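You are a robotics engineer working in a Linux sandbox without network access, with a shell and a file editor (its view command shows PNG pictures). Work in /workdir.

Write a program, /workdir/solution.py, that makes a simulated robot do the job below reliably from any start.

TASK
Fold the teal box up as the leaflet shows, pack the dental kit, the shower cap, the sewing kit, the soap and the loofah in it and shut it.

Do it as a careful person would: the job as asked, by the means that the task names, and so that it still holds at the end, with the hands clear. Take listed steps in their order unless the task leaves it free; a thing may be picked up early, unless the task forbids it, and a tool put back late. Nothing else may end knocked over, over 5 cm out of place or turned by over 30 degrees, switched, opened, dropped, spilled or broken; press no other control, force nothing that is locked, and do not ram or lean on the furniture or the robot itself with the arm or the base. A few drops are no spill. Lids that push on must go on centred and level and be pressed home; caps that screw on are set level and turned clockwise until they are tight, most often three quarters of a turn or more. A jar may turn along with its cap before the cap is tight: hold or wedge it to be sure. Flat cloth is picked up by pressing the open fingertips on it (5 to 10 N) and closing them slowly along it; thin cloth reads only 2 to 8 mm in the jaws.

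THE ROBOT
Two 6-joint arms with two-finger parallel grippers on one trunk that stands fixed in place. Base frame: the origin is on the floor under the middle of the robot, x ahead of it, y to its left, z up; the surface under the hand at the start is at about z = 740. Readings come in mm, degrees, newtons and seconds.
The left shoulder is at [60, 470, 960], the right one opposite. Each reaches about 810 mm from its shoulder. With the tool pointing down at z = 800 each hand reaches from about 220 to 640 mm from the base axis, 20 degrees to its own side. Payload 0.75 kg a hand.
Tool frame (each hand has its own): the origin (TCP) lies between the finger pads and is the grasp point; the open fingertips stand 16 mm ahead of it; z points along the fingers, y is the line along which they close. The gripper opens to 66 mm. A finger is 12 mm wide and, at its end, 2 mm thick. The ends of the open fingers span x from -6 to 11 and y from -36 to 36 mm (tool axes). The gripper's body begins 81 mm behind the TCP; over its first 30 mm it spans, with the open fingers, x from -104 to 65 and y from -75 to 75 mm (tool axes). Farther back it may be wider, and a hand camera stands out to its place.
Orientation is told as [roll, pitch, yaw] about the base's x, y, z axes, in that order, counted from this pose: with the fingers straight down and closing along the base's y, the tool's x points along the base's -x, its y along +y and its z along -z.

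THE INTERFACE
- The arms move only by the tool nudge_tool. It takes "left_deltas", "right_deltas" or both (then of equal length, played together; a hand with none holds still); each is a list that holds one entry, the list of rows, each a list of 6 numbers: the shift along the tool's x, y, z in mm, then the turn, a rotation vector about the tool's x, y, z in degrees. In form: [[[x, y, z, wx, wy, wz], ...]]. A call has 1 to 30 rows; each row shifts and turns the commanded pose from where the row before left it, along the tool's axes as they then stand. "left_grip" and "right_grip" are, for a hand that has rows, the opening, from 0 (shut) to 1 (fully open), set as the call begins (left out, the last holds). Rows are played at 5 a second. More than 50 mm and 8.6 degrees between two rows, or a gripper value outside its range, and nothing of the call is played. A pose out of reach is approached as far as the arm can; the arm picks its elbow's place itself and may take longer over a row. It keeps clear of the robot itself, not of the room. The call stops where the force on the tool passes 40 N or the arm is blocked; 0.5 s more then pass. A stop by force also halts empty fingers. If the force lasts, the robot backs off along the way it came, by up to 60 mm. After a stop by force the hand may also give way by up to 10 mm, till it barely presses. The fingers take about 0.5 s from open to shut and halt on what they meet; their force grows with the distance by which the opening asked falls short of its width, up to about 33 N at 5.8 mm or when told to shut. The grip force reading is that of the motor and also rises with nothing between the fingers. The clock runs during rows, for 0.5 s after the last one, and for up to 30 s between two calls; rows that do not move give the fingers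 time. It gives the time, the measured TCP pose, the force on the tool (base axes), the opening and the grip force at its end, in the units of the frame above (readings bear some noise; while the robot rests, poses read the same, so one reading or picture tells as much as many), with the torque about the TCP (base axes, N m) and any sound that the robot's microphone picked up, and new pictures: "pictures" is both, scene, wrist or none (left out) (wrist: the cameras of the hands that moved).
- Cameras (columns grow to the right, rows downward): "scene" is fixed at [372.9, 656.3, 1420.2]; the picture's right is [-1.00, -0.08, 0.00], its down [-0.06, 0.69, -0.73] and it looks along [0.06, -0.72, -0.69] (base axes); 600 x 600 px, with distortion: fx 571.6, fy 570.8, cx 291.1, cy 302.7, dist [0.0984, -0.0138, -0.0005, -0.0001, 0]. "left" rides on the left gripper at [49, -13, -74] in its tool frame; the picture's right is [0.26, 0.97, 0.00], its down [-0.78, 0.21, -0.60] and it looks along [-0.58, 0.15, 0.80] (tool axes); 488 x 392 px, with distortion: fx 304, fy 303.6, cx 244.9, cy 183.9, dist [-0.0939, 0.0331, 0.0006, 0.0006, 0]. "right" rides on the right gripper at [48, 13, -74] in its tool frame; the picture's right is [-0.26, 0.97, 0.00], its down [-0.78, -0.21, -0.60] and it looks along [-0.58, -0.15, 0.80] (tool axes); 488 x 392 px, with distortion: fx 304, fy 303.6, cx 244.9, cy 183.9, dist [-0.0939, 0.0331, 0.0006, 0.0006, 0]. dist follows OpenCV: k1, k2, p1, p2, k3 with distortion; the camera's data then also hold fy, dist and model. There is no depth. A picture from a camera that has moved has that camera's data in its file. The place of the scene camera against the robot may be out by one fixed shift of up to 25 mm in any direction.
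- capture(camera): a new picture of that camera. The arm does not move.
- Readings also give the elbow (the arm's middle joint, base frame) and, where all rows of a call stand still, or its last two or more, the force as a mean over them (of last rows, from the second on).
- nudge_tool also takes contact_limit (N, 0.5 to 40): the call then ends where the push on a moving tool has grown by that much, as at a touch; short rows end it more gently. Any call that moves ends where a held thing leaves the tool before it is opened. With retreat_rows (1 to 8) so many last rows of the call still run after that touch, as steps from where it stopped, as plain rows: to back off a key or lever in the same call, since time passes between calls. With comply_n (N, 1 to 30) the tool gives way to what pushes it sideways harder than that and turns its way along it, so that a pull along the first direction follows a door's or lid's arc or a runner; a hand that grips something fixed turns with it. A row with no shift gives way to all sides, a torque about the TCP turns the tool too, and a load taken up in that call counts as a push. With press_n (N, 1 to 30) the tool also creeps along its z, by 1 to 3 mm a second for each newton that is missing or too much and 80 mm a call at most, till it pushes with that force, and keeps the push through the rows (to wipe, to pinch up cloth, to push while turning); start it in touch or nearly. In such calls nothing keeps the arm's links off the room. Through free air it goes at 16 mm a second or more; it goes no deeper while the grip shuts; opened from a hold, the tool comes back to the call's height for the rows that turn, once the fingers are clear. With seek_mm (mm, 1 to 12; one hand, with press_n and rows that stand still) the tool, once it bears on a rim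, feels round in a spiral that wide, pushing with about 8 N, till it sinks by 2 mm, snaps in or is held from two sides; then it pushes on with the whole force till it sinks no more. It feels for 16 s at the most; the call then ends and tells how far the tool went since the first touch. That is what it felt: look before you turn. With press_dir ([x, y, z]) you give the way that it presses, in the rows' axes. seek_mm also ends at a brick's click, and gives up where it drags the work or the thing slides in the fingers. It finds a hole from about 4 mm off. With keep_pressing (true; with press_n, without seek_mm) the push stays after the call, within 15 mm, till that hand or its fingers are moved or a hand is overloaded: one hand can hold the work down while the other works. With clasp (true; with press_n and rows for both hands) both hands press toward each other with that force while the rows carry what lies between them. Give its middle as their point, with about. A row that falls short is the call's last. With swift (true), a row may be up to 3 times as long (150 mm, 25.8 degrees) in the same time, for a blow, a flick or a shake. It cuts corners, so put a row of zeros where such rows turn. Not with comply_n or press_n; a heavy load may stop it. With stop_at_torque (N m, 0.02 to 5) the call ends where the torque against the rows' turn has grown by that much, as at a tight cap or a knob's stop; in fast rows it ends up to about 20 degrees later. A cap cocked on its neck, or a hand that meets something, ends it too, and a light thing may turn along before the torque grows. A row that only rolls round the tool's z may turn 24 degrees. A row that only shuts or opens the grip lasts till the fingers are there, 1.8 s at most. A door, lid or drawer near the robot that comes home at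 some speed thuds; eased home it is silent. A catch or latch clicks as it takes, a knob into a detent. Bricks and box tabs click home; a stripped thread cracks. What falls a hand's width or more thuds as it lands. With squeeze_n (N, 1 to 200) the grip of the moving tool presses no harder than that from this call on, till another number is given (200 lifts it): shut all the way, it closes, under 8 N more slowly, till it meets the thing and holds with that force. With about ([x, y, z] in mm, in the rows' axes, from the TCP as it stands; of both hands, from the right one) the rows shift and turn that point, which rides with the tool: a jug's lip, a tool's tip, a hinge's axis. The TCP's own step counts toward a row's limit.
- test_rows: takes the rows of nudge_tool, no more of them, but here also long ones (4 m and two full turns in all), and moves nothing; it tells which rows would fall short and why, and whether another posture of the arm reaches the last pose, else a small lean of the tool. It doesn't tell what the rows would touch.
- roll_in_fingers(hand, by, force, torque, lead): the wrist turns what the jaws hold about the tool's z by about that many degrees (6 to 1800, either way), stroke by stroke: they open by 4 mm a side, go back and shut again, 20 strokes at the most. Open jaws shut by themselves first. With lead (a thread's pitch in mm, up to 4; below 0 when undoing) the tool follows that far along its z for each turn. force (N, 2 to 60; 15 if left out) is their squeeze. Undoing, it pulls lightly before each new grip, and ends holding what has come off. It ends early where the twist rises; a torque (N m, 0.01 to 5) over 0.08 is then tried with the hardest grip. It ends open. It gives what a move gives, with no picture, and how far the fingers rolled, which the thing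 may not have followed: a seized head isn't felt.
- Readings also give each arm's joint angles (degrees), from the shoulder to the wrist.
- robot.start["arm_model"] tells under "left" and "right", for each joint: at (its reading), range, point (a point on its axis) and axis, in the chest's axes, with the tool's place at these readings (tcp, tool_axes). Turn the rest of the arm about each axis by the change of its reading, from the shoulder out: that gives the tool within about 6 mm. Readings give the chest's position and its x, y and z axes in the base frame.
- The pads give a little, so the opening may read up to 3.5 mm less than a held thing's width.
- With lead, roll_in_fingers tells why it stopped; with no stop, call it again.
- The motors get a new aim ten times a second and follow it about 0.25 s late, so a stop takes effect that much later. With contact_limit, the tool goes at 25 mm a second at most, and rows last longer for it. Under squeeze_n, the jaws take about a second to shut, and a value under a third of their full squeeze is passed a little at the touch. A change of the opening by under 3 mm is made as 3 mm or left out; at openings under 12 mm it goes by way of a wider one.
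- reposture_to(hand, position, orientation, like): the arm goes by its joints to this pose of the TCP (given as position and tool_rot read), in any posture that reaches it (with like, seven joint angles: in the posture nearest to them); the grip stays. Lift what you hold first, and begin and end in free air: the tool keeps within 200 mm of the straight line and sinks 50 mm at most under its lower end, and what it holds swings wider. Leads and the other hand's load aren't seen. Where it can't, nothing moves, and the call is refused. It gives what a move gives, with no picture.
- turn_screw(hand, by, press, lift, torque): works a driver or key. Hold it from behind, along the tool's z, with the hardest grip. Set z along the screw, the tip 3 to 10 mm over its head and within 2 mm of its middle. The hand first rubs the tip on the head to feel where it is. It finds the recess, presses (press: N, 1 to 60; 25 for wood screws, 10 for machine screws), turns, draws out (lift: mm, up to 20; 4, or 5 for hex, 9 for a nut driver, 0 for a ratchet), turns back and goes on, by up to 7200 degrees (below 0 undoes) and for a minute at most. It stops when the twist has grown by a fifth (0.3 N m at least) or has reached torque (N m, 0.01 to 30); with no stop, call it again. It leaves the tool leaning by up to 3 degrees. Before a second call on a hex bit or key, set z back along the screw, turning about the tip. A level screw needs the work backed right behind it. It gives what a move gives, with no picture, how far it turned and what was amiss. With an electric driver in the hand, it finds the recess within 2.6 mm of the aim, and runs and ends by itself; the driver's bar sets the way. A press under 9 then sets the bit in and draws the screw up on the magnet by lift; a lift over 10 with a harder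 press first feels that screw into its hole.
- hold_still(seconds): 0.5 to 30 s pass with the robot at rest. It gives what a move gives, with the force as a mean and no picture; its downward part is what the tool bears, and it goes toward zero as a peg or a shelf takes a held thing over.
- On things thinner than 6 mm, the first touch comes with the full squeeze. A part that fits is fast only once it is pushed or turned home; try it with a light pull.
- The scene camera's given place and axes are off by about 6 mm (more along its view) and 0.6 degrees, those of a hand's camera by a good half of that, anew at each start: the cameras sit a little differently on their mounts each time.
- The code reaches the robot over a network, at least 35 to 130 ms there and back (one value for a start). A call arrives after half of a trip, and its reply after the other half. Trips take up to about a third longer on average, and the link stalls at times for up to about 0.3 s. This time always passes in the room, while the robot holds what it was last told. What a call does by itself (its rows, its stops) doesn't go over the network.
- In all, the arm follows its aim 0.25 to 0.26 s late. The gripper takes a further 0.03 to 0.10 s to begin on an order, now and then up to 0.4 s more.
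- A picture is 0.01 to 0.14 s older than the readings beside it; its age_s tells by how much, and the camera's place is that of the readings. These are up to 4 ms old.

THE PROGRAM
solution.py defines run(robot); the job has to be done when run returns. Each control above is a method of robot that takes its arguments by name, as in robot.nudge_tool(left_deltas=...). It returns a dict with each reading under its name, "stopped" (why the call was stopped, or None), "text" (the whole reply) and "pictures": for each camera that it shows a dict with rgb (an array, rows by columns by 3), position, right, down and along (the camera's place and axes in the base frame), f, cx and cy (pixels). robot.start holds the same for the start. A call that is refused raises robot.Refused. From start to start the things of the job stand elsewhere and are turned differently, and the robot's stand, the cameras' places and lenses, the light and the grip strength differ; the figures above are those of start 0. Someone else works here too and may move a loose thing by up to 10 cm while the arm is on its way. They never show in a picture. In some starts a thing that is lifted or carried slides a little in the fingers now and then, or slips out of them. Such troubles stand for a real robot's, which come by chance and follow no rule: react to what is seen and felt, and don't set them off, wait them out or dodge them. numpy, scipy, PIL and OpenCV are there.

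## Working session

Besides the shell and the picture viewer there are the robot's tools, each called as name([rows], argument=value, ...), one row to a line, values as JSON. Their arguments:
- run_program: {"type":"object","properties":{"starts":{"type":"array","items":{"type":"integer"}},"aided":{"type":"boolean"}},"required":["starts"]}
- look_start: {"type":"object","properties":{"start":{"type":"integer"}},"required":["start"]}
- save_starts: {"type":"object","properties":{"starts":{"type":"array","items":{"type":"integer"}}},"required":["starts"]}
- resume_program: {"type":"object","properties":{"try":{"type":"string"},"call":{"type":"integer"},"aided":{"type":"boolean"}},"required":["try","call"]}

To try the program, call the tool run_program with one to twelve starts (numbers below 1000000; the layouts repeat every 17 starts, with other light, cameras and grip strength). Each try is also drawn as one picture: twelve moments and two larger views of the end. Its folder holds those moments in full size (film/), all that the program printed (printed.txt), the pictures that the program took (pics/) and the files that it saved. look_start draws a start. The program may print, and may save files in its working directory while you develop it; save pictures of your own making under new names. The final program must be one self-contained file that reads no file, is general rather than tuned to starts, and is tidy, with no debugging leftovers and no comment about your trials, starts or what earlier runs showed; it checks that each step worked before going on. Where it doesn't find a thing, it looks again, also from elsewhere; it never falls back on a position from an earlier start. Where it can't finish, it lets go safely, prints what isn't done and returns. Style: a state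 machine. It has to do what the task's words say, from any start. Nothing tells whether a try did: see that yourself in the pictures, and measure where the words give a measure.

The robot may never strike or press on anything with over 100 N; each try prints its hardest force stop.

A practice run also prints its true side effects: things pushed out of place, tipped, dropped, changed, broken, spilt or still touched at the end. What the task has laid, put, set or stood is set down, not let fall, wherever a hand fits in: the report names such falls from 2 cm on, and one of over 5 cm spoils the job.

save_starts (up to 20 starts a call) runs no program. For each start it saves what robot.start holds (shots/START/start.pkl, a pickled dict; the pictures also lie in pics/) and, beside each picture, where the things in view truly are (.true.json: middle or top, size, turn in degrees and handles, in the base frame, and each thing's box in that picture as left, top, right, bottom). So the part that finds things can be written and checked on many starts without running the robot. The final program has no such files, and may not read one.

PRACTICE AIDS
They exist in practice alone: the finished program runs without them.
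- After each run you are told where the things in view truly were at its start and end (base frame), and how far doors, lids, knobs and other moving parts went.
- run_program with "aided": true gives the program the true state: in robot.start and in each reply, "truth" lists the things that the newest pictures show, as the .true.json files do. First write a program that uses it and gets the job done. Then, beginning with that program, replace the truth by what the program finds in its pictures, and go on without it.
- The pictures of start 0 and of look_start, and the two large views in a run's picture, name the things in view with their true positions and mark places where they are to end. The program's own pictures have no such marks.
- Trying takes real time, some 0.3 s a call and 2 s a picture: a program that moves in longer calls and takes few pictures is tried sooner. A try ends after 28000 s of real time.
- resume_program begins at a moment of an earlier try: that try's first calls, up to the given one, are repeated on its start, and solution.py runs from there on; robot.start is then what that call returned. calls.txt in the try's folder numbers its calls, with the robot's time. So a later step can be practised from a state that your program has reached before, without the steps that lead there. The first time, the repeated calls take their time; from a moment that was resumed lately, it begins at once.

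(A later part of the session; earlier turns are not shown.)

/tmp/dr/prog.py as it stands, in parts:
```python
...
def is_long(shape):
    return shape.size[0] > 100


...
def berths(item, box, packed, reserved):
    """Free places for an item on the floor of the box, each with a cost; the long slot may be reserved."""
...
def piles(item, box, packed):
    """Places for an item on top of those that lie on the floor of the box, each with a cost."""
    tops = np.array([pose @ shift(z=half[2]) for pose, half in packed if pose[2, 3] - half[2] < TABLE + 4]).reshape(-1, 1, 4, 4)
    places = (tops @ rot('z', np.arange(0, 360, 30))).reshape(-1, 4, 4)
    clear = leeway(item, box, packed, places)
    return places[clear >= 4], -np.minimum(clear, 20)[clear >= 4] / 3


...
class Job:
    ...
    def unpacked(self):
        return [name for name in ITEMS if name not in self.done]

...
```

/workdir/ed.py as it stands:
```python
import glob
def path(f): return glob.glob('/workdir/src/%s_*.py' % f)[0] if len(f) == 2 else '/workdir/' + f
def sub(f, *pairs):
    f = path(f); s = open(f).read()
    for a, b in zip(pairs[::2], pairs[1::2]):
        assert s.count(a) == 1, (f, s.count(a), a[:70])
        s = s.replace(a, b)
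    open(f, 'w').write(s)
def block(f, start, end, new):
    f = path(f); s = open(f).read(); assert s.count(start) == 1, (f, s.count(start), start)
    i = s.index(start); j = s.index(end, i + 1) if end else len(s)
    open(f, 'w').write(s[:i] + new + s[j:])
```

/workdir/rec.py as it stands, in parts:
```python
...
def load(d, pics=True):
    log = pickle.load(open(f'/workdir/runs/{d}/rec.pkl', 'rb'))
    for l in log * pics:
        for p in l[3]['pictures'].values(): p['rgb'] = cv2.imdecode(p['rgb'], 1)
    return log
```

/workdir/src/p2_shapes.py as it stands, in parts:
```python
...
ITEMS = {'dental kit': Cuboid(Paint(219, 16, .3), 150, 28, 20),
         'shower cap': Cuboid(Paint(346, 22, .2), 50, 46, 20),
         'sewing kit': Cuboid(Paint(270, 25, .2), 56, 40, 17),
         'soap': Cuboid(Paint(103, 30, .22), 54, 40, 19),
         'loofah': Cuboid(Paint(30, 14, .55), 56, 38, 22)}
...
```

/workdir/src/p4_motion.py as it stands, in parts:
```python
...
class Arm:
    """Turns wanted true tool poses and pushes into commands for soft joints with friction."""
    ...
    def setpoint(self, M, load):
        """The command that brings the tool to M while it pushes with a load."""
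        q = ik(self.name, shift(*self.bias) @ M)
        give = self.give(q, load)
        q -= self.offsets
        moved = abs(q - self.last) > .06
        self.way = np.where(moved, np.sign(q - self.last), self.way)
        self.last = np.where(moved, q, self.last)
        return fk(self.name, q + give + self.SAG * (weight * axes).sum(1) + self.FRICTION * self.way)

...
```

```bash
cd /workdir && sed -i 's/return fk(self.name, q + give + self.SAG \* (weight \* axes).sum(1) + self.FRICTION \* self.way)/return fk(self.name, q + give + self.FRICTION * self.way)/' src/p4_motion.py && ./build.sh && ls shots | head -30 && python -c "
import pickle,prog,glob
s=pickle.load(open(glob.glob('shots/*/start.pkl')[0],'rb'))
a=prog.Arm('left',s);print(a.command[:3,3],a.reported[:3,3])
import good080
a=good080.Arm('left',s);print(a.command[:3,3],a.reported[:3,3])
"; ps aux | grep -c dream; cat src/p7_pack.py
```

```text
0
1
10
11
12
13
14
15
16
2
3
4
5
6
7
8
9
[ 338.90986136   95.48524682 1022.23030522] [ 339.    95.3 1012.4]
[ 338.90986136   95.48524682 1022.23030522] [ 339.    95.3 1012.4]
4
# ------------------------------------------------------------------ packing

LONG_SLOTS = np.array([(0., 60)])
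SHORT_SLOTS = grid((-42, 42), (16, -39))
PICK_PLAY, PUT_PLAY, STRETCHED = 18, 7, 9
FLOOR = (np.array([0, 5., 0]), np.array([91., 76, 0]))

Item = namedtuple('Item', 'shape state')
Transfer = namedtuple('Transfer', 'hand grip width goal direct')


def item_grips(shape):
    """Poses that take an item by two of its sides, in its own frame, with the width between the jaws and a cost.

    Grips that lean or lie off the middle reach farther, and cost more than STRETCHED.
    """
    options = [(axis, roll, off, lean, flip) for axis in (0, 1) if shape.size[axis] < OPEN - 8
               for roll, off, lean, flip in itertools.product(range(-48, 49, 12), (0, .15, .3), (0, -13, 13), (0, 180))
               if (abs(roll) > 30 or not off and not lean) and (shape.size[axis] < 35 or not lean)]
    axis, roll, off, lean, flip = np.array(options).T
    width, length = shape.size[axis.astype(int)], shape.size[1 - axis.astype(int)]
    height = np.maximum(shape.size[2] / 2, 3 + 8 * cosd(roll) + 6 * abs(sind(roll))) + 18 * abs(sind(lean))
    poses = (rot('z', 90 * axis) @ shift(0, -off * length * np.sign(roll), height) @ rot('y', lean) @ rot('x', roll)
             @ ACROSS @ shift(z=8 - TIP) @ rot('z', flip))
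    stretch = 20 * off + abs(lean) / 3
    return poses, width, abs(roll) / 8 + np.maximum(width - 48, 0) / 4 + stretch + STRETCHED * (stretch > 0)


def is_long(shape):
    return shape.size[0] > 100


def outline_points(shape):
    return shape.rim[shape.rim[:, 2] == 0][::2] + [0, 0, shape.size[2] / 2]


def in_box(item, box, slack):
    """Whether an item lies within the box, clear of where wings and flap go."""
    points = apply(inv(stand(box)) @ stand(item.state), outline_points(item.shape))
    return (abs(points - FLOOR[0])[:, :2] < FLOOR[1][:2] + slack).all()


def straddles(room, hand, poses, opening, blocks):
    """The room (mm) for a hand that comes straight down to these poses among the blocks."""
    margin = room.free(hand, poses, opening, False)
    for z in (0, 20, 45):
        ok = margin >= ENOUGH
        raised = shift(z=z) @ poses[ok]
        margin[ok] = np.minimum(margin[ok], np.minimum(reach(hand, raised, room.offsets[hand]), 11 + 2 * gap(placed(hand_balls(opening), raised), blocks)))
    return margin


def leeway(item, box, packed, places):
    """The room around an item at these places in the box."""
    points = apply(places, outline_points(item.shape))
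    walls = (FLOOR[1][:2] - abs(apply(inv(stand(box)), points) - FLOOR[0])[..., :2]).min((1, 2))
    return np.minimum(walls, gap((points, 0), packed))


def berths(item, box, packed, reserved):
    """Free places for an item on the floor of the box, each with a cost; the long slot may be reserved."""
    slots = LONG_SLOTS if is_long(item.shape) else SHORT_SLOTS
    offsets = grid(range(-12, 13, 6), range(-12, 13, 3), range(0, 360, 90))
    if len(slots) == 1:
        offsets = grid((-10, 0, 10), (-10, -6, -3, 0, 3), (0, 180))
    elif reserved:
        packed = packed + [(stand(box) @ shift(*LONG_SLOTS[0]), np.array([75., 24, 30]))]
    x, y, yaw = np.concatenate([offsets + [*slot, 0] for slot in slots]).T
    places = stand(box) @ shift(x, y, 3) @ rot('z', yaw)
    clear = leeway(item, box, packed, places)
    turned = yaw % 180 > 0
    near_flap = np.maximum(np.where(turned, *item.shape.size[:2]) / 2 - y - 60, 0)
    cost = .8 * np.tile(norm(offsets[:, :2]), len(slots)) + 8 * turned + near_flap - np.minimum(clear, 8) + y / (4 if reserved else -40)
    return places[clear >= 4], cost[clear >= 4]


def piles(item, box, packed):
    """Places for an item on top of those that lie on the floor of the box, each with a cost."""
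    tops = np.array([pose @ shift(z=half[2]) for pose, half in packed if pose[2, 3] - half[2] < TABLE + 4]).reshape(-1, 1, 4, 4)
    places = (tops @ rot('z', np.arange(0, 360, 30))).reshape(-1, 4, 4)
    clear = leeway(item, box, packed, places)
    return places[clear >= 4], -np.minimum(clear, 20)[clear >= 4] / 3


def ratings(room, shape, blocks, places, play, wanted=True):
    """How well each hand, with each (wanted) grip, gets at an item at each of the places."""
    grips, widths, costs = item_grips(shape)
    margins = np.zeros((len(HANDS), len(grips), len(places)))
    for h, k in np.argwhere(np.broadcast_to(wanted, margins.shape[:2])):
        margins[h, k] = straddles(room, HANDS[h], places @ grips[k], min(OPEN, widths[k] + play), blocks)
    return np.where(margins >= ENOUGH, np.minimum(margins, 20) - costs[:, None] / 2, -np.inf)


def picks(room, shape, blocks, pose):
    """The ratings for taking an item from this pose; a hand stretches only if it has to."""
    rating = ratings(room, shape, blocks, pose[None], PICK_PLAY)
    plain = item_grips(shape)[2][:, None] < STRETCHED
    return np.where(plain | ~(np.isfinite(rating) & plain).any(1, keepdims=True), rating, -np.inf)


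def slot_share(room, item, blocks, stopovers, box, places):
    """For each place of the box, the share of its slots to which an item can be taken; half counts if it needs a new grip."""
    shape, pose, card = item.shape, stand(item.state), BOX.blocks(box, ['base'])
    grips, widths, costs = item_grips(shape)
    slots = LONG_SLOTS if is_long(shape) else SHORT_SLOTS
    spots = shift(*slots.T, 3)[:, None] @ rot('z', np.arange(0, 360, 180 if is_long(shape) else 90))
    direct = np.isfinite(picks(room, shape, blocks, pose)[..., 0])
    there = np.isfinite(ratings(room, shape, blocks, stopovers, PICK_PLAY, direct | (costs < STRETCHED)))
    regripped = (there & there[direct].any(0)).any(-1)
    open_way = np.zeros(direct.shape + (len(places),), bool)
    for h, k in np.argwhere(direct):
        centres, radii = arm_balls(HANDS[h], pose @ grips[k], hand_balls(OPEN))
        open_way[h, k] = np.minimum(*(gap((apply(inv(places), centres + [0, 0, z]), radii), card) for z in (0, 50))) > 12
    share = np.zeros((len(places), len(slots)))
    for h, k in np.argwhere(direct | regripped):
        poses = spots @ grips[k]
        worth = (1 - costs[k] / 60) * np.where(open_way[h, k], 1, .5 * regripped[h, k] * open_way.any((0, 1)))
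        for slot, turn in np.argwhere(gap(placed(hand_balls(widths[k] + PUT_PLAY), poses), card) > 2):
            todo = np.flatnonzero(share[:, slot] < worth)
            todo = todo[straddles(room, HANDS[h], places[todo] @ poses[slot, turn], OPEN, []) > ENOUGH + 4]
            share[todo, slot] = worth[todo]
    return share.mean(1)


def transfer(room, item, blocks, goals, costs, stopovers):
    """The best way to take an item to one of the goals or, failing that, to a stopover from which it can be done."""
    grips, widths, grip_costs = item_grips(item.shape)
    pick = picks(room, item.shape, blocks, stand(item.state))
    score = pick + ratings(room, item.shape, blocks, goals, PUT_PLAY, np.isfinite(pick[..., 0])) - costs
    direct = np.isfinite(score).any()
    if np.isfinite(pick).any() and not direct:
        put = ratings(room, item.shape, blocks, goals, PUT_PLAY, grip_costs < STRETCHED) - costs
        goals, there = stopovers, ratings(room, item.shape, blocks, stopovers, PICK_PLAY, np.isfinite(pick[..., 0]) | np.isfinite(put).any(-1))
        onward = (there + put.max(-1, keepdims=True, initial=-np.inf)).max((0, 1))
        score = pick + there + onward - norm(goals[:, :2, 3] - item.state[:2]) / 60
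    if np.isfinite(score).any():
        h, k, n = np.unravel_index(score.argmax(), score.shape)
        return Transfer(HANDS[h], grips[k], widths[k], goals[n], direct)
```

```bash
cd /workdir && cat src/p8_job.py | head -330
```

```text
# ------------------------------------------------------------------ the job

CARD_SQUEEZE, ITEM_SQUEEZE = 200, 10
GRIPPED = {'pinched': 8, 'gripped': 14}
SWERVES = np.array(sorted(range(-80, 81, 5), key=abs))
TRIES = 8
SLIPPED = 'the box has slipped from under the fingers'
OWN_SPACE = 620


class Job:
    """A state machine: each state does one thing, checks it and returns the next state."""

    def __init__(self, robot):
        self.hands, self.sight = Hands(robot), Sight()
        self.room = self.box = self.board = self.board_home = self.board_waits = None
        self.items, self.done, self.tries = {}, set(), Counter()
        self.step = self.plan = None
        self.doubted = BOX.state()
        self.state = self.survey

    def run(self):
        while self.state:
            try:
                self.state = self.state()
            except Failed as trouble:
                self.state = self.recover(trouble)

    def attempt(self, what, most=TRIES):
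        self.tries[what] += 1
        if self.tries[what] > most:
            raise Hopeless(what + ' keeps failing')

    # -------------------------------------------------------------- knowing what is where

    def item_blocks(self, but=None):
        return [block for name, item in self.items.items() if name != but for block in item.shape.blocks(item.state)]

    def blocks(self, but=None):
        """All that a travelling hand has to keep clear of."""
        return self.room.fixtures + BOARD.blocks(self.board) + BOX.blocks(self.box) + self.item_blocks(but)

    def refresh_room(self):
        loose = [block for item in self.items.values() if item.state[2] < TABLE + 1 for block in item.shape.blocks(item.state)]
        self.room.board = [(stand(self.board) @ shift(z=15), np.array([90., 120, 15]))] + loose

    def floor_at(self, point, name):
        """The height of what an item at this point lies on."""
        packed = [item for other, item in self.items.items() if other != name and other in self.done and item.state[2] < TABLE + 4]
        under = [state[2] + shape.thick for shape, state in [(BOARD, self.board), (BOX, self.box)] + packed if shape.bears(state, point)]
        return max(under, default=TABLE)

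    def tour(self, target, blocks, been, distances=(330, 420), steep=False):
        """Pictures of a point from hand poses unlike those in been; steep ones look into the box."""
        goals = {}
        for h in HANDS[::-1]:
            poses = self.hands.outlooks(h, target, distances)
            poses = poses[self.hands.room(h, poses, blocks, goals.get(OTHER[h])) > 35]
            if len(poses):
                q = ik(h, poses) * [1, 1, 1, 1, 1, .5]
                novelty = np.min([norm(q - p) for p in been[h]], 0) if been.setdefault(h, []) else 0
                slant = np.degrees(np.arccos(-(poses @ self.hands.mount[h])[:, 2, 2]))
                k = np.argmax(novelty - 2 * self.hands.effort(h, poses) - steep * slant)
                goals[h] = poses[k]
                been[h].append(q[k])
            else:
                goals[h] = self.hands.rest(h, blocks)
        self.hands.travel(goals, blocks, dict.fromkeys(goals, OPEN))
        return self.hands.capture(*goals)

    def bends(self, state):
        latched = state[BOX.index('front')] == 90 and (self.hands.clicks or 'tabs' in self.done)
        return bends(state, TRAY if latched else [])

    def check_box(self, views):
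        """Whether these views agree that the box lies where it was seen last; one place is doubted only once."""
        state = self.sight.follow(BOX, views, self.box, 130, 30)[0]
        here, there = self.sight.agreement(BOX, views, [self.box, state])
        if offset(state, self.box) < 20 or there < here + max(.15 * abs(here), 15) or offset(self.doubted, self.box) < 10:
            return True
        self.doubted = self.box
        return False

    def watch_box(self, views, rivals=()):
        """Follows the box into these views; rivals are other shapes that it may have taken."""
        def likeliest(*places):
            states = [np.r_[place[:4], form[4:]] for form in (self.box, *rivals) for place in places]
            return states[np.argmax(self.sight.agreement(BOX, views, states) + 15 * (np.arange(len(states)) < len(places)))]

        state = likeliest(self.box)
        for _ in range(1 + bool(rivals)):
            state = likeliest(self.sight.follow(BOX, views, state, 130, 30, self.bends(state))[0], state)
        self.place_box(self.sight.fit(BOX, views, state, BOX.modes(x=3, y=3, yaw=1) + self.bends(state), (12, 8, 5, 3, 3))[0])

    def place_box(self, state):
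        """Notes a new state of the box; what is packed goes along."""
        for name, (shape, place) in self.items.items():
            if BOX.bears(self.box, place[:3]) and not BOARD.bears(self.board, place[:3]):
                self.items[name] = Item(shape, carried(place, self.box, state))
        self.box = state

    def imagine(self, box, board):
        """The job as it would be with the box and the board in these states."""
        then = copy.copy(self)
        then.board = board
        then.items = {name: Item(shape, carried(state, self.board, board) if BOARD.bears(self.board, state[:3]) else state)
                      for name, (shape, state) in self.items.items()}
        then.place_box(box)
        return then

    def look_at_box(self, point=(0, 0, 0), rivals=()):
        """Looks at a point in the frame of the box with all cameras; gives the views."""
        lids = [BOX.blocks(np.r_[self.box[:4], form[4:]], set(BOX.names) - {'lid', 'flap'}) for form in rivals if form[BOX.index('lid')] > 5]
        views = self.tour(apply(stand(self.box), point), sum(lids, self.blocks()), {}) + self.hands.capture('scene')
        self.watch_box(views, rivals)
        return views

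    def watch_item(self, name, views, radius):
        """Follows an item into these views; tells whether it was seen."""
        shape, state = self.items[name]
        yaw, period = state[3], 90 if np.ptp(shape.size[:2]) < 5 else 180
        self.sight.screen = BOX.frames(self.box)
        for radius in (radius, 10):
            state, _, points = self.sight.follow(shape, views, state, radius, 90)
            state[2:4] = self.floor_at(state[:3], name), yaw + (state[3] - yaw + period / 2) % period - period / 2
        if points >= 14:
            self.items[name] = Item(shape, state)
        return points >= 14

    def look_at_board(self, expected):
        """Follows the board, which has gone where most of the items on it have gone."""
        views = self.tour(np.r_[expected, TABLE], self.blocks(), {}) + self.hands.capture('scene')
        guesses = []
        for name, (_, old) in list(self.items.items()):
            if BOARD.bears(self.board, old[:3]) and self.watch_item(name, views, 160):
                guesses.append(carried(self.board, old, self.items[name].state))
        guess = np.median(guesses, 0) if guesses else self.sight.follow(BOARD, views, np.r_[expected, self.board[2:]], 60, 20)[0]
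        self.board = self.sight.fit(BOARD, views, guess, BOARD.modes(x=5, y=5, yaw=3), (12, 8, 5, 3))[0]
        for name in self.unpacked():
            self.watch_item(name, views, 10)
        self.refresh_room()

    # -------------------------------------------------------------- states

    def survey(self):
        """Finds leaflet, blank, board and items, and calibrates arms and cameras on the blank's outline."""
        self.attempt('the survey', 3)
        hands, sight = self.hands, self.sight
        views = hands.capture(*HANDS, 'scene') if self.tries['the survey'] > 1 else hands.views
        leaflet = sight.find_leaflet(views, np.array([650, 50, TABLE, -90]), 560, 90)[0]
        box = sight.find(BOX, views, BOX.state(x=380, y=50), 330, 180, 22)[0]
        unknown = walls(np.eye(4), dict.fromkeys(range(-90, 91, 30), OWN_SPACE))
        blocks = leaflet_blocks(stand(leaflet), 40) + [(shift(z=TABLE), np.array([2000, 2000, 50]))] + unknown
        been = {}
        for y in (0, -200, 50, -330, -100):
            views = views + self.tour(apply(stand(box), (0, y, 0)), blocks, been, (260, 340, 420))
        views = [v for v in views if v.camera != 'scene'] + hands.capture('scene')
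        box = sight.find(BOX, views, box, 130, 30, 14)[0]
        box, _, points = sight.fit(BOX, views, box, BOX.modes(x=30, y=30, yaw=5), (40, 30, 20, 14, 10, 7, 5, 3, 3), True)
        if points < 300:
            raise Failed('the blank is not clearly seen')
        for h, arm in hands.arm.items():
            arm.offsets = sight.errors[h][6:]
            arm.aim, arm.last = arm.pose(), arm.q
        leaflet = sight.find_leaflet(views, leaflet, 45, 10)[0]
        kit = sight.find(ITEMS['dental kit'], views, BOARD.state(x=450, y=-50, z=TABLE + BOARD.thick), 500, 90, 14)[0]
        views += self.tour(kit[:3], blocks, been)
        self.box, self.board, self.items = box, BOARD.state(kit, z=TABLE), {name: Item(shape, kit) for name, shape in ITEMS.items()}
        for radius in (260, 10):
            unseen = [name for name in ITEMS if not self.watch_item(name, views, radius)]
            if unseen:
                raise Failed('not found: ' + ', '.join(unseen))
            x, y = np.mean([item.state[:2] for item in self.items.values()], 0)
            self.board = sight.follow(BOARD, views, BOARD.state(self.board, x=x, y=y), 60, 90)[0]
        self.board_home = self.board.copy()
        things = [shape.rim_points(shape.frames(state)) for shape, state in ((BOX, self.box), (BOARD, self.board))]
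        desk = sight.find_desk(views, np.r_[apply(stand(leaflet), (0, -130, 0)), leaflet[3] + 90], things)
        self.room = Room(desk, leaflet, {h: arm.offsets for h, arm in hands.arm.items()})
        self.refresh_room()
        return self.choose

    def choose(self):
        """Decides what comes next."""
        stages = [[name for name in stage if name not in self.done] for stage in STAGES]
        self.queue = [stage for stage in stages if stage] + [['shut']]
        if len(self.queue) > 1:
            return self.prepare
        if self.box[4]:
            return self.set_out
        if self.board_due():
            return self.put_board_back
        if self.unpacked():
            return self.pack
        if 'inspection' not in self.done:
            return self.inspect
        return self.finish if 'shut' in self.done else self.prepare

    def unpacked(self):
        return [name for name in ITEMS if name not in self.done]

    def board_due(self):
        """Whether the board has been moved for something that is done now."""
        return self.board_waits is not None and self.board_waits <= self.done

    def prepare(self):
        """Looks for a fold of the present stage that can be made where the box lies."""
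        for name in self.queue[0]:
            self.step = Step(name, self.box)
            self.step.vary(self.tries['getting to ' + name] // 2, self.tries[SLIPPED])
            self.plan = abs(self.step.before[4] - self.box[4]) < 15 and self.room.suits(self.step, stand(self.box))
            if self.plan:
                return self.fold
        return self.move_box

    def move_box(self):
        """Takes the box to a place where the next folds can be made."""
        self.attempt('moving the box for ' + self.queue[0][0], 7)
        steps, state = [], self.box
        for name in sum(self.queue, [])[:4]:
            steps.append(Step(name, state))
            state = steps[-1].after
        tilt = steps[0].before[4]
        later = list(itertools.takewhile(lambda step: bool(step.before[4]) == bool(tilt), steps[1:]))
        chart = Chart(self.room, BOX.state(self.box, tilt=max(tilt, self.box[4])))
        if self.bring_box(chart, self.room.ranked(self.room.workplaces(steps[0], chart), later, chart), tilt):
            return self.choose
        return self.make_room

    def set_out(self):
        """Lays the box down where items can be brought to it and, if it may be, where it can be shut."""
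        def serving(goals):
            useless = []
            for k in goals:
                x, y, yaw = row = chart.rows[k]
                if len(useless) < 25 and not any(norm((row - other) * [1, 1, 2]) < 50 for other in useless):
                    if self.imagine(BOX.state(self.box, x=x, y=y, yaw=yaw, tilt=0), board).next_item():
                        yield k
                    else:
                        useless.append(row)

        self.attempt('moving the box for packing', 9)
        chart, shut = Chart(self.room, self.box), Step('shut', self.box)
        board = self.board_home if self.board_due() else self.board
        if self.board_waits is not None:
            self.room.board += BOARD.blocks(self.board_home)
        fitting, values = (a[:4000] for a in self.room.roomy([shut.before], chart))
        for name, weight in zip(self.unpacked(), (120, 40, 40, 40, 40)):
            values = values + weight * self.imagine(self.box, board).ease(name, places_of(chart.rows[fitting]))
        rated = sorted(zip(values, fitting), reverse=True)
        goals = self.room.ranked(rated[:250], [shut], chart) + [k for _, k in rated[250:]]
        self.refresh_room()
        if not self.bring_box(chart, serving(goals), 0):
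            raise Hopeless('no place for packing')
        return self.choose

    def bring_box(self, chart, goals, tilt):
        """Takes the box to the first of the goals that it can be brought to; tells whether there was one."""
        for way in map(chart.way, itertools.islice(goals, 40)):
            if chart.walled:
                legs = self.room.legs(tipping(self.box, way[0][4])[:-1] + way + tipping(way[-1], tilt)[1:])
            else:
                spots = apply(stand(self.box), grid(range(-60, 61, 30), range(-60, 61, 30), [3]))
                leg = self.room.slide(spots, (np.array(way) - way[0])[:, :3], self.room.board, True)
                legs = leg and len(way) > 1 and [(*leg, way[-1])]
            for hand, path, state in legs or []:
                self.pinch_along(hand, path) if chart.walled else self.slide_along(hand, path, 14, 5)
                self.place_box(state)
                self.look_at_box((0, 130 * bool(state[4]), 0), [BOX.state(state, tilt=t) for t in (0, state[BOX.index('back')])])
            if legs:
                return True
        return False

    def make_room(self):
        """Pushes the board away from the box till the folds are made."""
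        x, y = self.board[:2] - self.box[:2]
        self.board_waits = set(sum(self.queue[:-1] or self.queue, [])) | (self.board_waits or set())
        if not self.shift_board((120, 100, 80, 60, 40), atand(y, x) + SWERVES):
            raise Hopeless('no place for the fold ' + self.queue[0][0])
        return self.choose

    def fetch_board(self):
        """Pushes the board so that an item on it comes within reach."""
        name = self.unpacked()[0]
        self.board_waits = {name}
        if not self.shift_board((70, 95, 120, 45), range(0, 360, 15), lambda then: then.within_reach(name) > AMPLE - 4):
            raise Hopeless('the ' + name + ' is out of reach')
        return self.choose

    def put_board_back(self):
        """Pushes the board home: straight, by way of another place, or once the box is shut."""
        self.attempt('putting the board back')
        self.look_at_board(self.board[:2])
        if self.push_board(self.board_home, 15) < 35:
            self.board_waits = None
        elif not self.shift_board((40, 70, 100), range(0, 360, 15)):
            self.board_waits = {'shut'}
        return self.choose

    def shift_board(self, distances, headings, helps=bool):
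        """Pushes the board to the first place that helps and from which it can be pushed home; tells whether there was one."""
        def moved(distance, heading, turn=0):
            return self.imagine(self.box, self.board + [distance * cosd(heading), distance * sind(heading), 0, turn, 0])

        self.attempt('moving the board')
        self.look_at_board(self.board[:2])
        for doubt, distance, heading in itertools.product((1, .3), distances, headings):
            then = moved(distance, heading)
            if (self.room.inside(then.board[:3]) > 70 and self.push_toward(then.board, BOX.blocks(self.box), 20, [0]) and helps(then)
                    and all(moved(distance + 15 * doubt, heading, turn * doubt).push_toward(self.board_home, [], 0, SWERVES[:7]) for turn in (-10, 10))):
                awkward = [name for name in self.unpacked() if self.within_reach(name) < ENOUGH]
                self.push_board(then.board, 20)
                self.board_waits |= {name for name in awkward if self.within_reach(name) > ENOUGH + 3}
                return True
        return False

    def push_toward(self, goal, blocks, clearance, swerves):
        """The straightest push that takes the board toward a state and keeps it clear of the blocks, if there is any."""
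        x, y = goal[:2] - self.board[:2]
        rim = BOARD.rim_points(BOARD.frames(self.board))
        for swerve in swerves:
            heading, distance = atand(y, x) + swerve, np.hypot(x, y) * cosd(swerve)
            if gap((rim + [distance * cosd(heading), distance * sind(heading), 0], 0), self.room.fixtures + blocks) > clearance:
                push = self.room.shove(self.board, heading, distance, goal[3] - self.board[3], self.item_blocks() + blocks)
                if push:
                    return push

    def push_board(self, goal, tolerance):
        """Pushes the board as near to a state as it can be brought; gives the distance that is left."""
        for _ in range(4):
            push = norm(goal[:2] - self.board[:2]) > tolerance and self.push_toward(goal, BOX.blocks(self.box), -1, SWERVES[:19])
```

```bash
cd /workdir && cat src/p8_job.py | tail -n +331
```

```text
            if not push:
                break
            self.slide_along(*push, 3, 3)
            self.look_at_board(goal[:2])
        return norm(goal[:2] - self.board[:2])

    def fold(self):
        """Makes the planned fold, with the other hand holding the box down."""
        step, plan, hands = self.step, self.plan, self.hands
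        self.attempt('getting to ' + step.name, 3 * TRIES)
        worker, holder = plan.hand, OTHER[plan.hand]
        goals = {worker: stand(self.box) @ poses_of(plan.stroke)[0]}
        if step.press:
            goals[holder] = stand(self.box) @ shift(z=30) @ plan.hold
        self.approach(goals, {worker: plan.stroke.moves[0].grip, holder: 0}, stand(self.box) @ poses_of(plan.stroke))
        if not self.check_box(hands.capture(*goals, 'scene')):
            return self.review
        self.attempt('the fold ' + step.name)
        if step.press:
            hands.go(holder, stand(self.box) @ shift(z=9) @ plan.hold, mm=8)
            hands.arm[holder].trim()
            hands.go(holder, stand(self.box) @ plan.hold, mm=8)
            hands.stay(holder, 3, load=(0, 0, -step.press, *MID))
        close = self.sight.fit(BOX, hands.capture(worker), self.box, BOX.modes(x=2, y=2, yaw=.6) + self.bends(self.box), (10, 6, 4, 3))[0]
        place, after = stand(close if offset(close, self.box) < 5 else self.box), step.after
        try:
            reached = self.perform(worker, plan.stroke, place, step.press)
            if reached:
                after = BOX.state(after, **{step.name: at_rest(reached)})
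        except Failed as trouble:
            print(step.name + ':', trouble)
            self.withdraw(worker)
            after = step.before
        if step.press:
            self.let_go(holder)
        self.box = np.r_[self.box[:4], after[4:]]
        self.look_at_box(plan.stroke.frame[:3, 3], [step.after, step.before] + step.failures)
        if step.achieved(self.box, self.tries['the fold ' + step.name] > 2) and (step.name != 'tabs' or hands.clicks or self.tries['the fold tabs'] > 2):
            self.done.add(step.name)
            if step.name == 'tabs':
                self.box = BOX.state(self.box, **dict.fromkeys(TRAY, 90))
        elif step.name == 'tabs':
            self.done.discard('inner')
        return self.choose

    def pack(self):
        """Takes an item to the box, or to a place from which that can be done."""
        name = self.next_item()
        if not name:
            inside = {name for name in self.unpacked() if in_box(self.items[name], self.box, 12)}
            if inside:
                self.done |= inside
                return self.choose
            if any(self.within_reach(name) > -np.inf for name in self.unpacked()):
                return self.set_out
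            return self.fetch_board if self.board_waits is None else self.put_board_back
        self.attempt('packing the ' + name, 10)
        self.seek(name)
        way = self.find_transfer(name)
        if way and self.pick(name, way):
            self.put(name, way)
            self.seek(name)
            if in_box(self.items[name], self.box, 4):
                self.done.add(name)
        return self.choose

    def inspect(self):
        """Looks whether all items are still in the box before it is shut."""
        views = self.tour(self.box[:3], self.blocks(), {}, steep=True) + self.hands.capture('scene')
        self.watch_box(views)
        astray = {name for name in ITEMS if self.watch_item(name, views, 120) and not in_box(self.items[name], self.box, 12)}
        self.done = self.done - astray if astray else self.done | {'inspection'}
        return self.choose

    def next_item(self):
        """The long item if it can be packed; else, of those that need no new grip, the one with the fewest slots to choose from."""
        ways = {}
        for name in self.unpacked():
            way = self.find_transfer(name)
            if way and is_long(ITEMS[name]):
                return name
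            if way:
                ways[name] = (not way.direct, self.ease(name, stand(self.box)[None])[0])
        return min(ways, key=ways.get, default=None)

    def within_reach(self, name):
        """The rating of the best grip on an item."""
        shape, state = self.items[name]
        return picks(self.room, shape, self.item_blocks(name), stand(state)).max()

    def ease(self, name, places):
        spots = self.stopovers(name)
        return slot_share(self.room, self.items[name], self.item_blocks(name), spots[spots[:, 2, 3] > TABLE + 7][::3],
                          BOX.state(unplaced(self.box), tilt=0), places)

    def find_transfer(self, name):
        item, others = self.items[name], self.item_blocks(name)
        goals = berths(item, self.box, others, any(is_long(ITEMS[other]) for other in self.unpacked() if other != name))
        return transfer(self.room, item, BOX.blocks(self.box, ['base']) + others, *goals, self.stopovers(name))

    def pick(self, name, way):
        """Lifts an item; tells whether it was still where it had been seen."""
        hands, hand, arm = self.hands, way.hand, self.hands.arm[way.hand]
        shape, state = self.items[name]
        wide = min(OPEN, way.width + PICK_PLAY)
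        self.approach({hand: shift(z=60) @ stand(state) @ way.grip}, {hand: wide}, (way.goal @ way.grip)[None])
        if not self.watch_item(name, hands.capture(hand), 120) or norm((self.items[name].state - state)[[0, 1, 3]]) > 10:
            self.tries['doubting the ' + name] += 1
            if self.tries['doubting the ' + name] % 2:
                return False
            self.items[name] = Item(shape, state)
        pose = stand(self.items[name].state) @ way.grip
        hands.go(hand, shift(z=28) @ pose, mm=9)
        arm.trim()
        hands.go(hand, pose, mm=8)
        if arm.error()[2] > 6:
            raise Failed('a finger stands on the ' + name)
        hands.stay(hand, 6, grip=0, squeeze_n=ITEM_SQUEEZE)
        if not -13 < arm.width - way.width < 5:
            raise Failed('the ' + name + ' is not between the jaws')
        arm.opening = way.width
        points = apply(inv(way.grip), outline_points(shape)[::2])
        hands.cargo[hand] = np.c_[points, np.full(len(points), 10)]
        hands.go(hand, shift(z=45) @ pose, mm=12)
        return True

    def put(self, name, way):
        """Carries the held item to its goal or, failing that, back to where it was, and sets it down."""
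        hands, hand = self.hands, way.hand
        shape, state = self.items[name]
        for goal in (way.goal, way.goal, stand(state)):
            pose = goal @ way.grip
            with contextlib.suppress(Blocked):
                if any(hands.cross({hand: shift(z=70) @ pose}, self.blocks(name), {}, wanted) for wanted in LEEWAYS):
                    if goal is not way.goal or not way.direct or self.check_box(hands.capture(hand, 'scene')):
                        break
            if not hands.laden(hand):
                break
        else:
            raise Failed('no free way for the ' + name)
        if not hands.laden(hand):
            self.items[name] = Item(shape, np.r_[hands.arm[hand].pose()[:2, 3], TABLE, state[3:]])
            raise Failed('the ' + name + ' has slipped out')
        self.items[name] = Item(shape, np.r_[goal[:3, 3], atand(goal[1, 0], goal[0, 0]), 0])
        hands.go(hand, shift(z=28) @ pose, mm=9)
        hands.arm[hand].trim()
        hands.go(hand, shift(z=-1) @ pose, mm=6)
        hands.stay(hand, 3, grip=way.width + PUT_PLAY)
        hands.cargo[hand] = np.zeros((0, 4))
        hands.go(hand, shift(z=20) @ pose, shift(z=75) @ pose, mm=15)

    def seek(self, name):
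        """Looks for an item where it was last, then from other places and ever farther round."""
        been = {}
        for radius in (120, 200, 400, 600):
            last = self.items[name].state[:3]
            boxed = BOX.bears(self.box, last)
            views = self.tour(last if radius < 300 else (last + self.box[:3]) / 2, self.blocks(), been, steep=boxed) + self.hands.capture('scene')
            if boxed:
                self.watch_box(views)
            elif not self.check_box(views):
                self.look_at_box()
            if self.watch_item(name, views, radius):
                return self.refresh_room()
        raise Hopeless('the ' + name + ' is not to be seen')

    def stopovers(self, name):
        """Free places for an item on the table and on the board."""
        outline = outline_points(self.items[name].shape)
        table = places_of(grid(range(240, 600, 35), range(-400, 500, 35), range(0, 180, 30)))
        table = table[(gap((apply(table, outline), 0), self.blocks(name) + [DECK]) > 25) & (self.room.inside(apply(table, outline)).min(1) > 5)]
        board = places_of(grid(range(-60, 61, 20), range(-90, 91, 30), range(0, 180, 30)))
        board = stand(self.board) @ shift(z=BOARD.thick - TABLE) @ board[(abs(apply(board, outline)[..., :2]) < BOARD.size[:2] / 2 + 8).all((1, 2))]
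        return np.r_[table, board[gap((apply(board, outline), 0), self.item_blocks(name) + BOX.blocks(self.box)) > 12]]

    def finish(self):
        self.hands.travel({h: self.hands.rest(h, self.blocks()) for h in HANDS}, self.blocks())
        print('The box is folded, packed and shut.')

    def recover(self, trouble):
        """Gets the hands clear after a failure, and looks again."""
        print('Trouble:', trouble)
        self.tries['recovering'] += 1
        for hand in sorted(HANDS, key=lambda h: -self.hands.arm[h].pose()[2, 3]):
            self.withdraw(hand)
        if isinstance(trouble, Hopeless) or self.tries['recovering'] > 30:
            left = [name for name in sum(STAGES, []) + list(ITEMS) + ['shut'] if name not in self.done]
            print('Not done:', ', '.join(left + ['putting the board back'] * (self.board_waits is not None)))
            return None
        return self.review if self.room else self.survey

    def review(self):
        self.look_at_box()
        if self.board_waits is not None:
            self.look_at_board(self.board[:2])
        return self.choose

    # -------------------------------------------------------------- handiwork

    def approach(self, goals, grips, work):
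        """Takes hands to their goals; a hand without one gets out of the way of the other's work."""
        for hand, other in OTHER.items():
            if other not in goals:
                poses = np.r_[work, [goals[hand]]]
                if apart(arm_balls(hand, poses), arm_balls(other, self.hands.arm[other].aim)).min() < 90:
                    goals = {**goals, other: self.hands.rest(other, self.blocks())}
        self.hands.travel(goals, self.blocks(), {h: grips[h] for h in grips if h in goals})

    def perform(self, hand, stroke, place, press):
        """Plays a stroke while the other hand presses and pushes back; gives the angle that it gauged."""
        hands, other = self.hands, OTHER[hand]
        arm, frame, flip = hands.arm[hand], place @ stroke.frame, rot('z', stroke.flip)
        hold, goal, bias, reached = hands.arm[other].aim, arm.aim, arm.bias.copy(), None
        share, clicks = .45 if slippery(hold) else self.step.share, hands.clicks
        for m in stroke.moves:
            force, point = frame[:3, :3] @ m.force, apply(flip, m.point)
            goals = [frame @ M @ flip for M in m.poses] or [goal]
            goal = goals[-1]
            for _ in range(3):
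                if press:
                    press = max(press - max(hands.arm[other].force - 29, 0), 4)
                path = [arm.aim]
                for M in goals:
                    path += line(path[-1], M, m.mm, 8 if m.mm > 20 else 4, m.rows)
                paths, loads = {hand: path[1:]}, {hand: (*force, *point)}
                if press:
                    paths[other], loads[other] = [hold] * len(paths[hand]), (*-share * force[:2], -press, *MID)
                try:
                    hands.move(paths, loads, {hand: m.grip}, squeeze_n=CARD_SQUEEZE if m.grip == 0 else None)
                    if m.duty != 'click' or hands.clicks > clicks:
                        break
                except Blocked as stop:
                    if 'left the tool' in str(stop) or other + ' hand' in str(stop):
                        goals, press = [goal], press and press - 4 * ('force' in str(stop))
                    elif m.force[2] < -8:
                        goals = []
                    else:
                        raise
                    if press:
                        hands.go(other, hold, least=2, load=(0, 0, -press, *MID))
                    if not goals:
                        break
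            u, _, w = apply(inv(frame) @ arm.pose(), point)
            off = (apply(arm.pose(), point) - apply(goal, point)) @ frame[:3, :3]
            if m.duty == 'feel':
                if abs(off[2]) > 6:
                    raise Failed('the table is not where it should be')
                frame = frame @ shift(z=off[2])
            elif m.duty == 'aim':
                arm.trim()
                bias = arm.bias.copy()
            elif m.duty == 'edge' and off[0] < -4:
                raise Failed('the finger has missed the edge')
            elif m.duty in ('squeeze', 'sunk') and (off[0] > 12 or hands.arm[other].error()[2] < -8):
                self.tries[SLIPPED] += 1
                raise Failed(SLIPPED)
            elif m.duty == 'squeeze':
                arm.trim()
            elif m.duty == 'sunk' and off[2] > 8:
                raise Failed('the flap stands on the wall')
            elif m.duty == 'stay low':
                arm.bias[2] -= np.clip(off[2] - .5, 0, 5)
            elif m.duty == 'rise':
                arm.bias = bias
            elif m.duty in GRIPPED and not .8 < arm.width < GRIPPED[m.duty]:
                raise Failed('the card is not between the jaws')
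            elif m.duty == 'gauge':
                reached = atand(w - 1.5, u) % 360 + 2
            elif m.duty == 'release':
                self.let_go(other)
                press = 0
        return reached

    def let_go(self, hand):
        """Lifts a hand that presses on something."""
        arm = self.hands.arm[hand]
        if apply(arm.aim, MID)[2] < TABLE + WALL_TOP + 15:
            self.hands.stay(hand, 2, load=NO_LOAD)
            back = shift(z=-45 * (apply(arm.aim, MID)[2] > TABLE + WALL_TOP - 15))
            self.hands.go(hand, shift(z=8) @ arm.aim, shift(z=8) @ arm.aim @ back, shift(z=65) @ arm.aim @ back, mm=20, least=0)

    def withdraw(self, hand):
        """Sets down what a hand holds, opens it a little and lifts it clear, whatever it was doing."""
        arm = self.hands.arm[hand]
        if self.hands.laden(hand):
            height = apply(arm.pose(), self.hands.cargo[hand][:, :3])[:, 2].min() - TABLE - 12
            with contextlib.suppress(Blocked):
                self.hands.go(hand, shift(z=-height) @ arm.pose(), mm=6, contact_limit=20)
        try:
            self.hands.go(hand, arm.pose(), least=3, load=NO_LOAD, grip=min(OPEN, arm.width + 14))
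            self.hands.cargo[hand] = np.zeros((0, 4))
            rise = np.clip(TABLE + 130 - arm.aim[2, 3], 20, 110)
            ways = grid((0, -.4, .4), (0, -.4, .4), (1, .6))[:, None] * np.linspace(0, rise, 6)[1:, None]
            paths = shift(*np.moveaxis(ways, -1, 0)) @ arm.aim
            room = self.hands.room(hand, paths, [], self.hands.arm[OTHER[hand]].pose(), 0).min(1)
            self.hands.go(hand, paths[np.argmax(np.minimum(room, 4)), -1], mm=15)
            self.hands.settle(hand)
        except Blocked as stop:
            print('The', hand, 'hand is held up:', stop)

    def pinch_along(self, hand, path):
        """Pinches a wall of the box at the first pose, takes it along the others and lets go."""
        hands = self.hands
        self.approach({hand: path[0] @ shift(z=-55)}, {hand: 36}, path)
        if not self.check_box(hands.capture(hand, 'scene')):
            raise Failed('the box has moved')
        hands.go(hand, path[0], mm=12)
        hands.stay(hand, 3, grip=0, squeeze_n=CARD_SQUEEZE)
        if not .8 < hands.arm[hand].width < 12:
            raise Failed('the wall is not between the jaws')
        hands.go(hand, *shift(z=2) @ path[1:], path[-1], mm=20, deg=5)
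        hands.stay(hand, 2, grip=30)
        hands.go(hand, path[-1] @ shift(z=-60))

    def slide_along(self, hand, path, press, push):
        """Sets the shut fingers down at the first pose, and takes them along the others with these forces."""
        hands, arm = self.hands, self.hands.arm[hand]
        way = (path[-1] - path[0])[:3, 3] / norm((path[-1] - path[0])[:3, 3])
        self.approach({hand: shift(z=55) @ path[0]}, {hand: 0}, path)
        hands.go(hand, shift(z=30) @ path[0], mm=9)
        arm.trim()
        hands.go(hand, path[0], mm=7)
        hands.stay(hand, 3, load=(0, 0, -press, *MID))
        if arm.error()[2] > 5:
            raise Failed('the fingers stand on something')
        for _ in range(3):
            ahead = path[np.argmin(norm(path[:-1, :3, 3] - arm.aim[:3, 3])) + 1:]
            with contextlib.suppress(Blocked):
                hands.go(hand, ahead[0], mm=6, load=(*push * way[:2], -press, *MID))
                hands.go(hand, *ahead, mm=10)
                break
        arm.bias = np.zeros(3)
        hands.go(hand, arm.pose(), least=3, load=(0, 0, -press, *MID))
        self.let_go(hand)


def run(robot):
    Job(robot).run()
```

```bash
cd /workdir && cat > e5.py <<'EOF'
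from ed import *
sub('p8', """        goals = berths(item, self.box, others, any(is_long(ITEMS[other]) for other in self.unpacked() if other != name))
""", """        goals = berths(item, self.box, others, any(is_long(ITEMS[other]) for other in self.unpacked() if other != name))
        if not len(goals[0]):
            goals = piles(item, self.box, others)
""")
EOF
python e5.py && ./build.sh && cat devjob.py cfg.json solution.py; grep -n "ITEMS" -A8 src/p2_shapes.py | head -40; grep -n "WALL_TOP" src/p2_shapes.py src/p1*.py
```

```text
"""Development wrapper round the job: logs truth against estimates, saves and resumes."""
import sys, time, pickle, json, os, traceback
import prog, rec
from prog import *
CFG = json.load(open('/workdir/cfg.json'))
NAMES = {'front': 'front wall', 'top': 'wall top', 'inner': 'inner wall', 'back': 'back wall', 'right': 'right side', 'left': 'left side'}
def short(n): return ''.join(w[0] for w in n.split('_')) if '_' in n else n[:2] if n != 'left' and n != 'right' else n[0].upper()
def tname(n, truth):
    k = NAMES.get(n, n.replace('_', ' '))
    return k if k in truth else next((t for t in truth if t.endswith(k.split()[-1]) and t.startswith(k.split()[0]) or t == 'lid ' + k), k)
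class Stop(Exception): pass
class Dev(Job):
    def __init__(s, r):
        s.r = r; s.troubles = 0
        if r.start.get('time', 1) > 0:
            d = min((pickle.load(open('/workdir/runs/%s.pkl' % f, 'rb')) for f in CFG['resume']), key=lambda d: sum(norm(np.subtract(t['centre'], d['truth'].get(n, t)['centre'])) for n, t in r.now.items() if 'centre' in t)); r.calls = d.pop('calls'); r.truth = d.pop('truth'); s.__dict__.update(d)
            s.hands.robot = r; s.state = getattr(s, CFG.get('state', 'choose')); s.tries = Counter()
            s.items = {n: Item(ITEMS[n], st) for n, st in s.items.items()}
            exec(CFG.get('patch', ''))
        else: super().__init__(r)
        move = s.hands.move
        def logged(paths, loads={}, grips={}, **o):
            try: return move(paths, loads, grips, **o)
            except Blocked as b: print('      STOP', b); raise
            finally: s.show(paths)
        s.hands.move = logged
    def angles(s, now=True):
        T = s.r.now if now else s.r.truth
        return ' '.join('%s=%.0f' % (short(n), T[tname(n, T)]['now']) for n in BOX.names[1:] if abs(T.get(tname(n, T), {}).get('now', 0)) > 1.5)
    def show(s, paths):
        F = stand(s.box) if s.box is not None else np.eye(4); out = []
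        if getattr(s, 'frame', None) is not None: F = F @ s.frame
        for h in paths:
            a = s.hands.arm[h]; R = s.hands.readings
            out.append('%s%s e%s F%s g%.0f' % (h[0].upper(), np.round(apply(inv(F) @ a.pose(), MID)).astype(int), np.round(a.error() @ F[:3, :3]).astype(int), np.round(np.array(R[h + '_wrist_force']) @ F[:3, :3]).astype(int), a.width))
        b = s.r.now.get('teal box'); heard = [l for l in s.hands.readings['text'].split('\n') if 'heard' in l]
        print('     ', s.r.calls, ' '.join(' '.join(out).split()).replace('[ ', '['), b and '%d,%d,%d/%d/%d' % (*b['centre'], b['yaw'], b['tilt']), s.angles(), *heard)
    def watch_box(s, views, rivals=()):
        s.r.seen.append((s.r.calls, len(views), s.box.copy(), list(rivals), 'look')); old = s.box; super().watch_box(views, rivals); d = norm((s.box - old)[[0, 1, 3]] * [1, 1, 3]); b = s.r.truth.get('teal box'); T = s.r.truth
        if b: print('   see', s.r.calls, 'box', s.box[[0, 1, 3, 4]], 'err', s.box[:2] - b['centre'][:2], '%.1f' % wrap(s.box[3] - b['yaw']), 'tilt', b['tilt'], 'moved %.0f' % d,
                    ' '.join('%s=%.0f/%.0f' % (short(n), s.box[BOX.index(n)], t) for n in BOX.names[1:] for t in [T.get(tname(n, T), {}).get('now', 0)] if max(abs(t), abs(s.box[BOX.index(n)])) > 2.5))
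        return d
    def check_box(s, views):
        s.r.seen.append((s.r.calls, len(views), s.box.copy(), [], 'check')); ok = super().check_box(views)
        if not ok: print('the box seems moved')
        return ok
    def watch_item(s, name, views, radius):
        ok = super().watch_item(name, views, radius); t = s.r.truth.get(name); st = s.items[name].state
        print('   see', s.r.calls, name, ok, st[:4], t and ('err', st[:2] - t['centre'][:2], round((st[3] - t['yaw'] + 90) % 180 - 90, 1), t['centre'][2], t['tilt']))
        return ok
    def look_at_board(s, expected):
        super().look_at_board(expected); t = s.r.truth.get('sundries board')
        print('   see', s.r.calls, 'board', s.board[:4], t and ('err', s.board[:2] - t['centre'][:2], round((s.board[3] - t['yaw'] + 90) % 180 - 90, 1)))
    def perform(s, hand, stroke, place, press):
        s.frame = stroke.frame
        try: return super().perform(hand, stroke, place, press)
        finally: s.frame = None
    def save(s):
        d = {k: v for k, v in s.__dict__.items() if k not in ('r', 'state', 'step', 'plan', 'troubles')}
        h = s.hands; keep = h.robot, h.__dict__.pop('move'), h.views, h.readings; h.robot, h.views, h.readings = None, [], dict(h.readings, pictures={})
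        d.update(calls=s.r.calls, truth=s.r.truth, items={n: i.state for n, i in s.items.items()})
        pickle.dump(d, open('job%d.pkl' % s.r.calls, 'wb')); h.robot, h.move, h.views, h.readings = keep
    def run(s):
        t0 = time.time()
        while s.state:
            n = s.state.__name__
            if n in ('choose', 'pack'): s.save()
            if n not in ('choose', 'prepare'):
                p = s.plan if n == 'fold' else None
                print('==', s.r.calls, 't%.0f' % s.hands.readings['time'], 'real%.0f' % (time.time() - t0), n, *((s.step.name, p.hand, 'margin %.0f' % p.margin) if p else ()))
            if set(CFG.get('until', ['never'])) <= s.done or time.time() - t0 > CFG.get('real', 1e9): break
            try: s.state = s.state()
            except Failed as trouble:
                s.troubles += 1; s.state = s.recover(trouble)
            if s.troubles > CFG.get('troubles', 99) or max(v for k, v in [*s.tries.items(), ('fold', 0)] if 'fold' in k) > CFG.get('folds', 99): break
        print('== end', s.r.calls, 't%.0f' % s.hands.readings['time'], 'real%.0f' % (time.time() - t0), sorted(s.done))
def run(robot):
    r = rec.Rec(robot); out = sys.stdout; sys.stdout = open('out.txt', 'w', buffering=1)
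    try: Dev(r).run()
    except Exception: traceback.print_exc(file=sys.stdout)
    finally: r.dump(); sys.stdout = out
{"troubles": 8, "folds": 5, "real": 3600}
import os, sys
os.environ['OMP_NUM_THREADS'] = os.environ['OPENBLAS_NUM_THREADS'] = '1'
sys.path.insert(0, '/workdir')
from devjob import run
166:ITEMS = {'dental kit': Cuboid(Paint(219, 16, .3), 150, 28, 20),
167-         'shower cap': Cuboid(Paint(346, 22, .2), 50, 46, 20),
168-         'sewing kit': Cuboid(Paint(270, 25, .2), 56, 40, 17),
169-         'soap': Cuboid(Paint(103, 30, .22), 54, 40, 19),
170-         'loofah': Cuboid(Paint(30, 14, .55), 56, 38, 22)}
171-
172-# The leaflet's face, with points on it that lie in its teal drawings and between them.
173-LEAFLET_FACE = shift(y=-96.5) @ rot('x', 60)
174-LEAFLET_PAINT = Paint(165, 42, .1, False)
```

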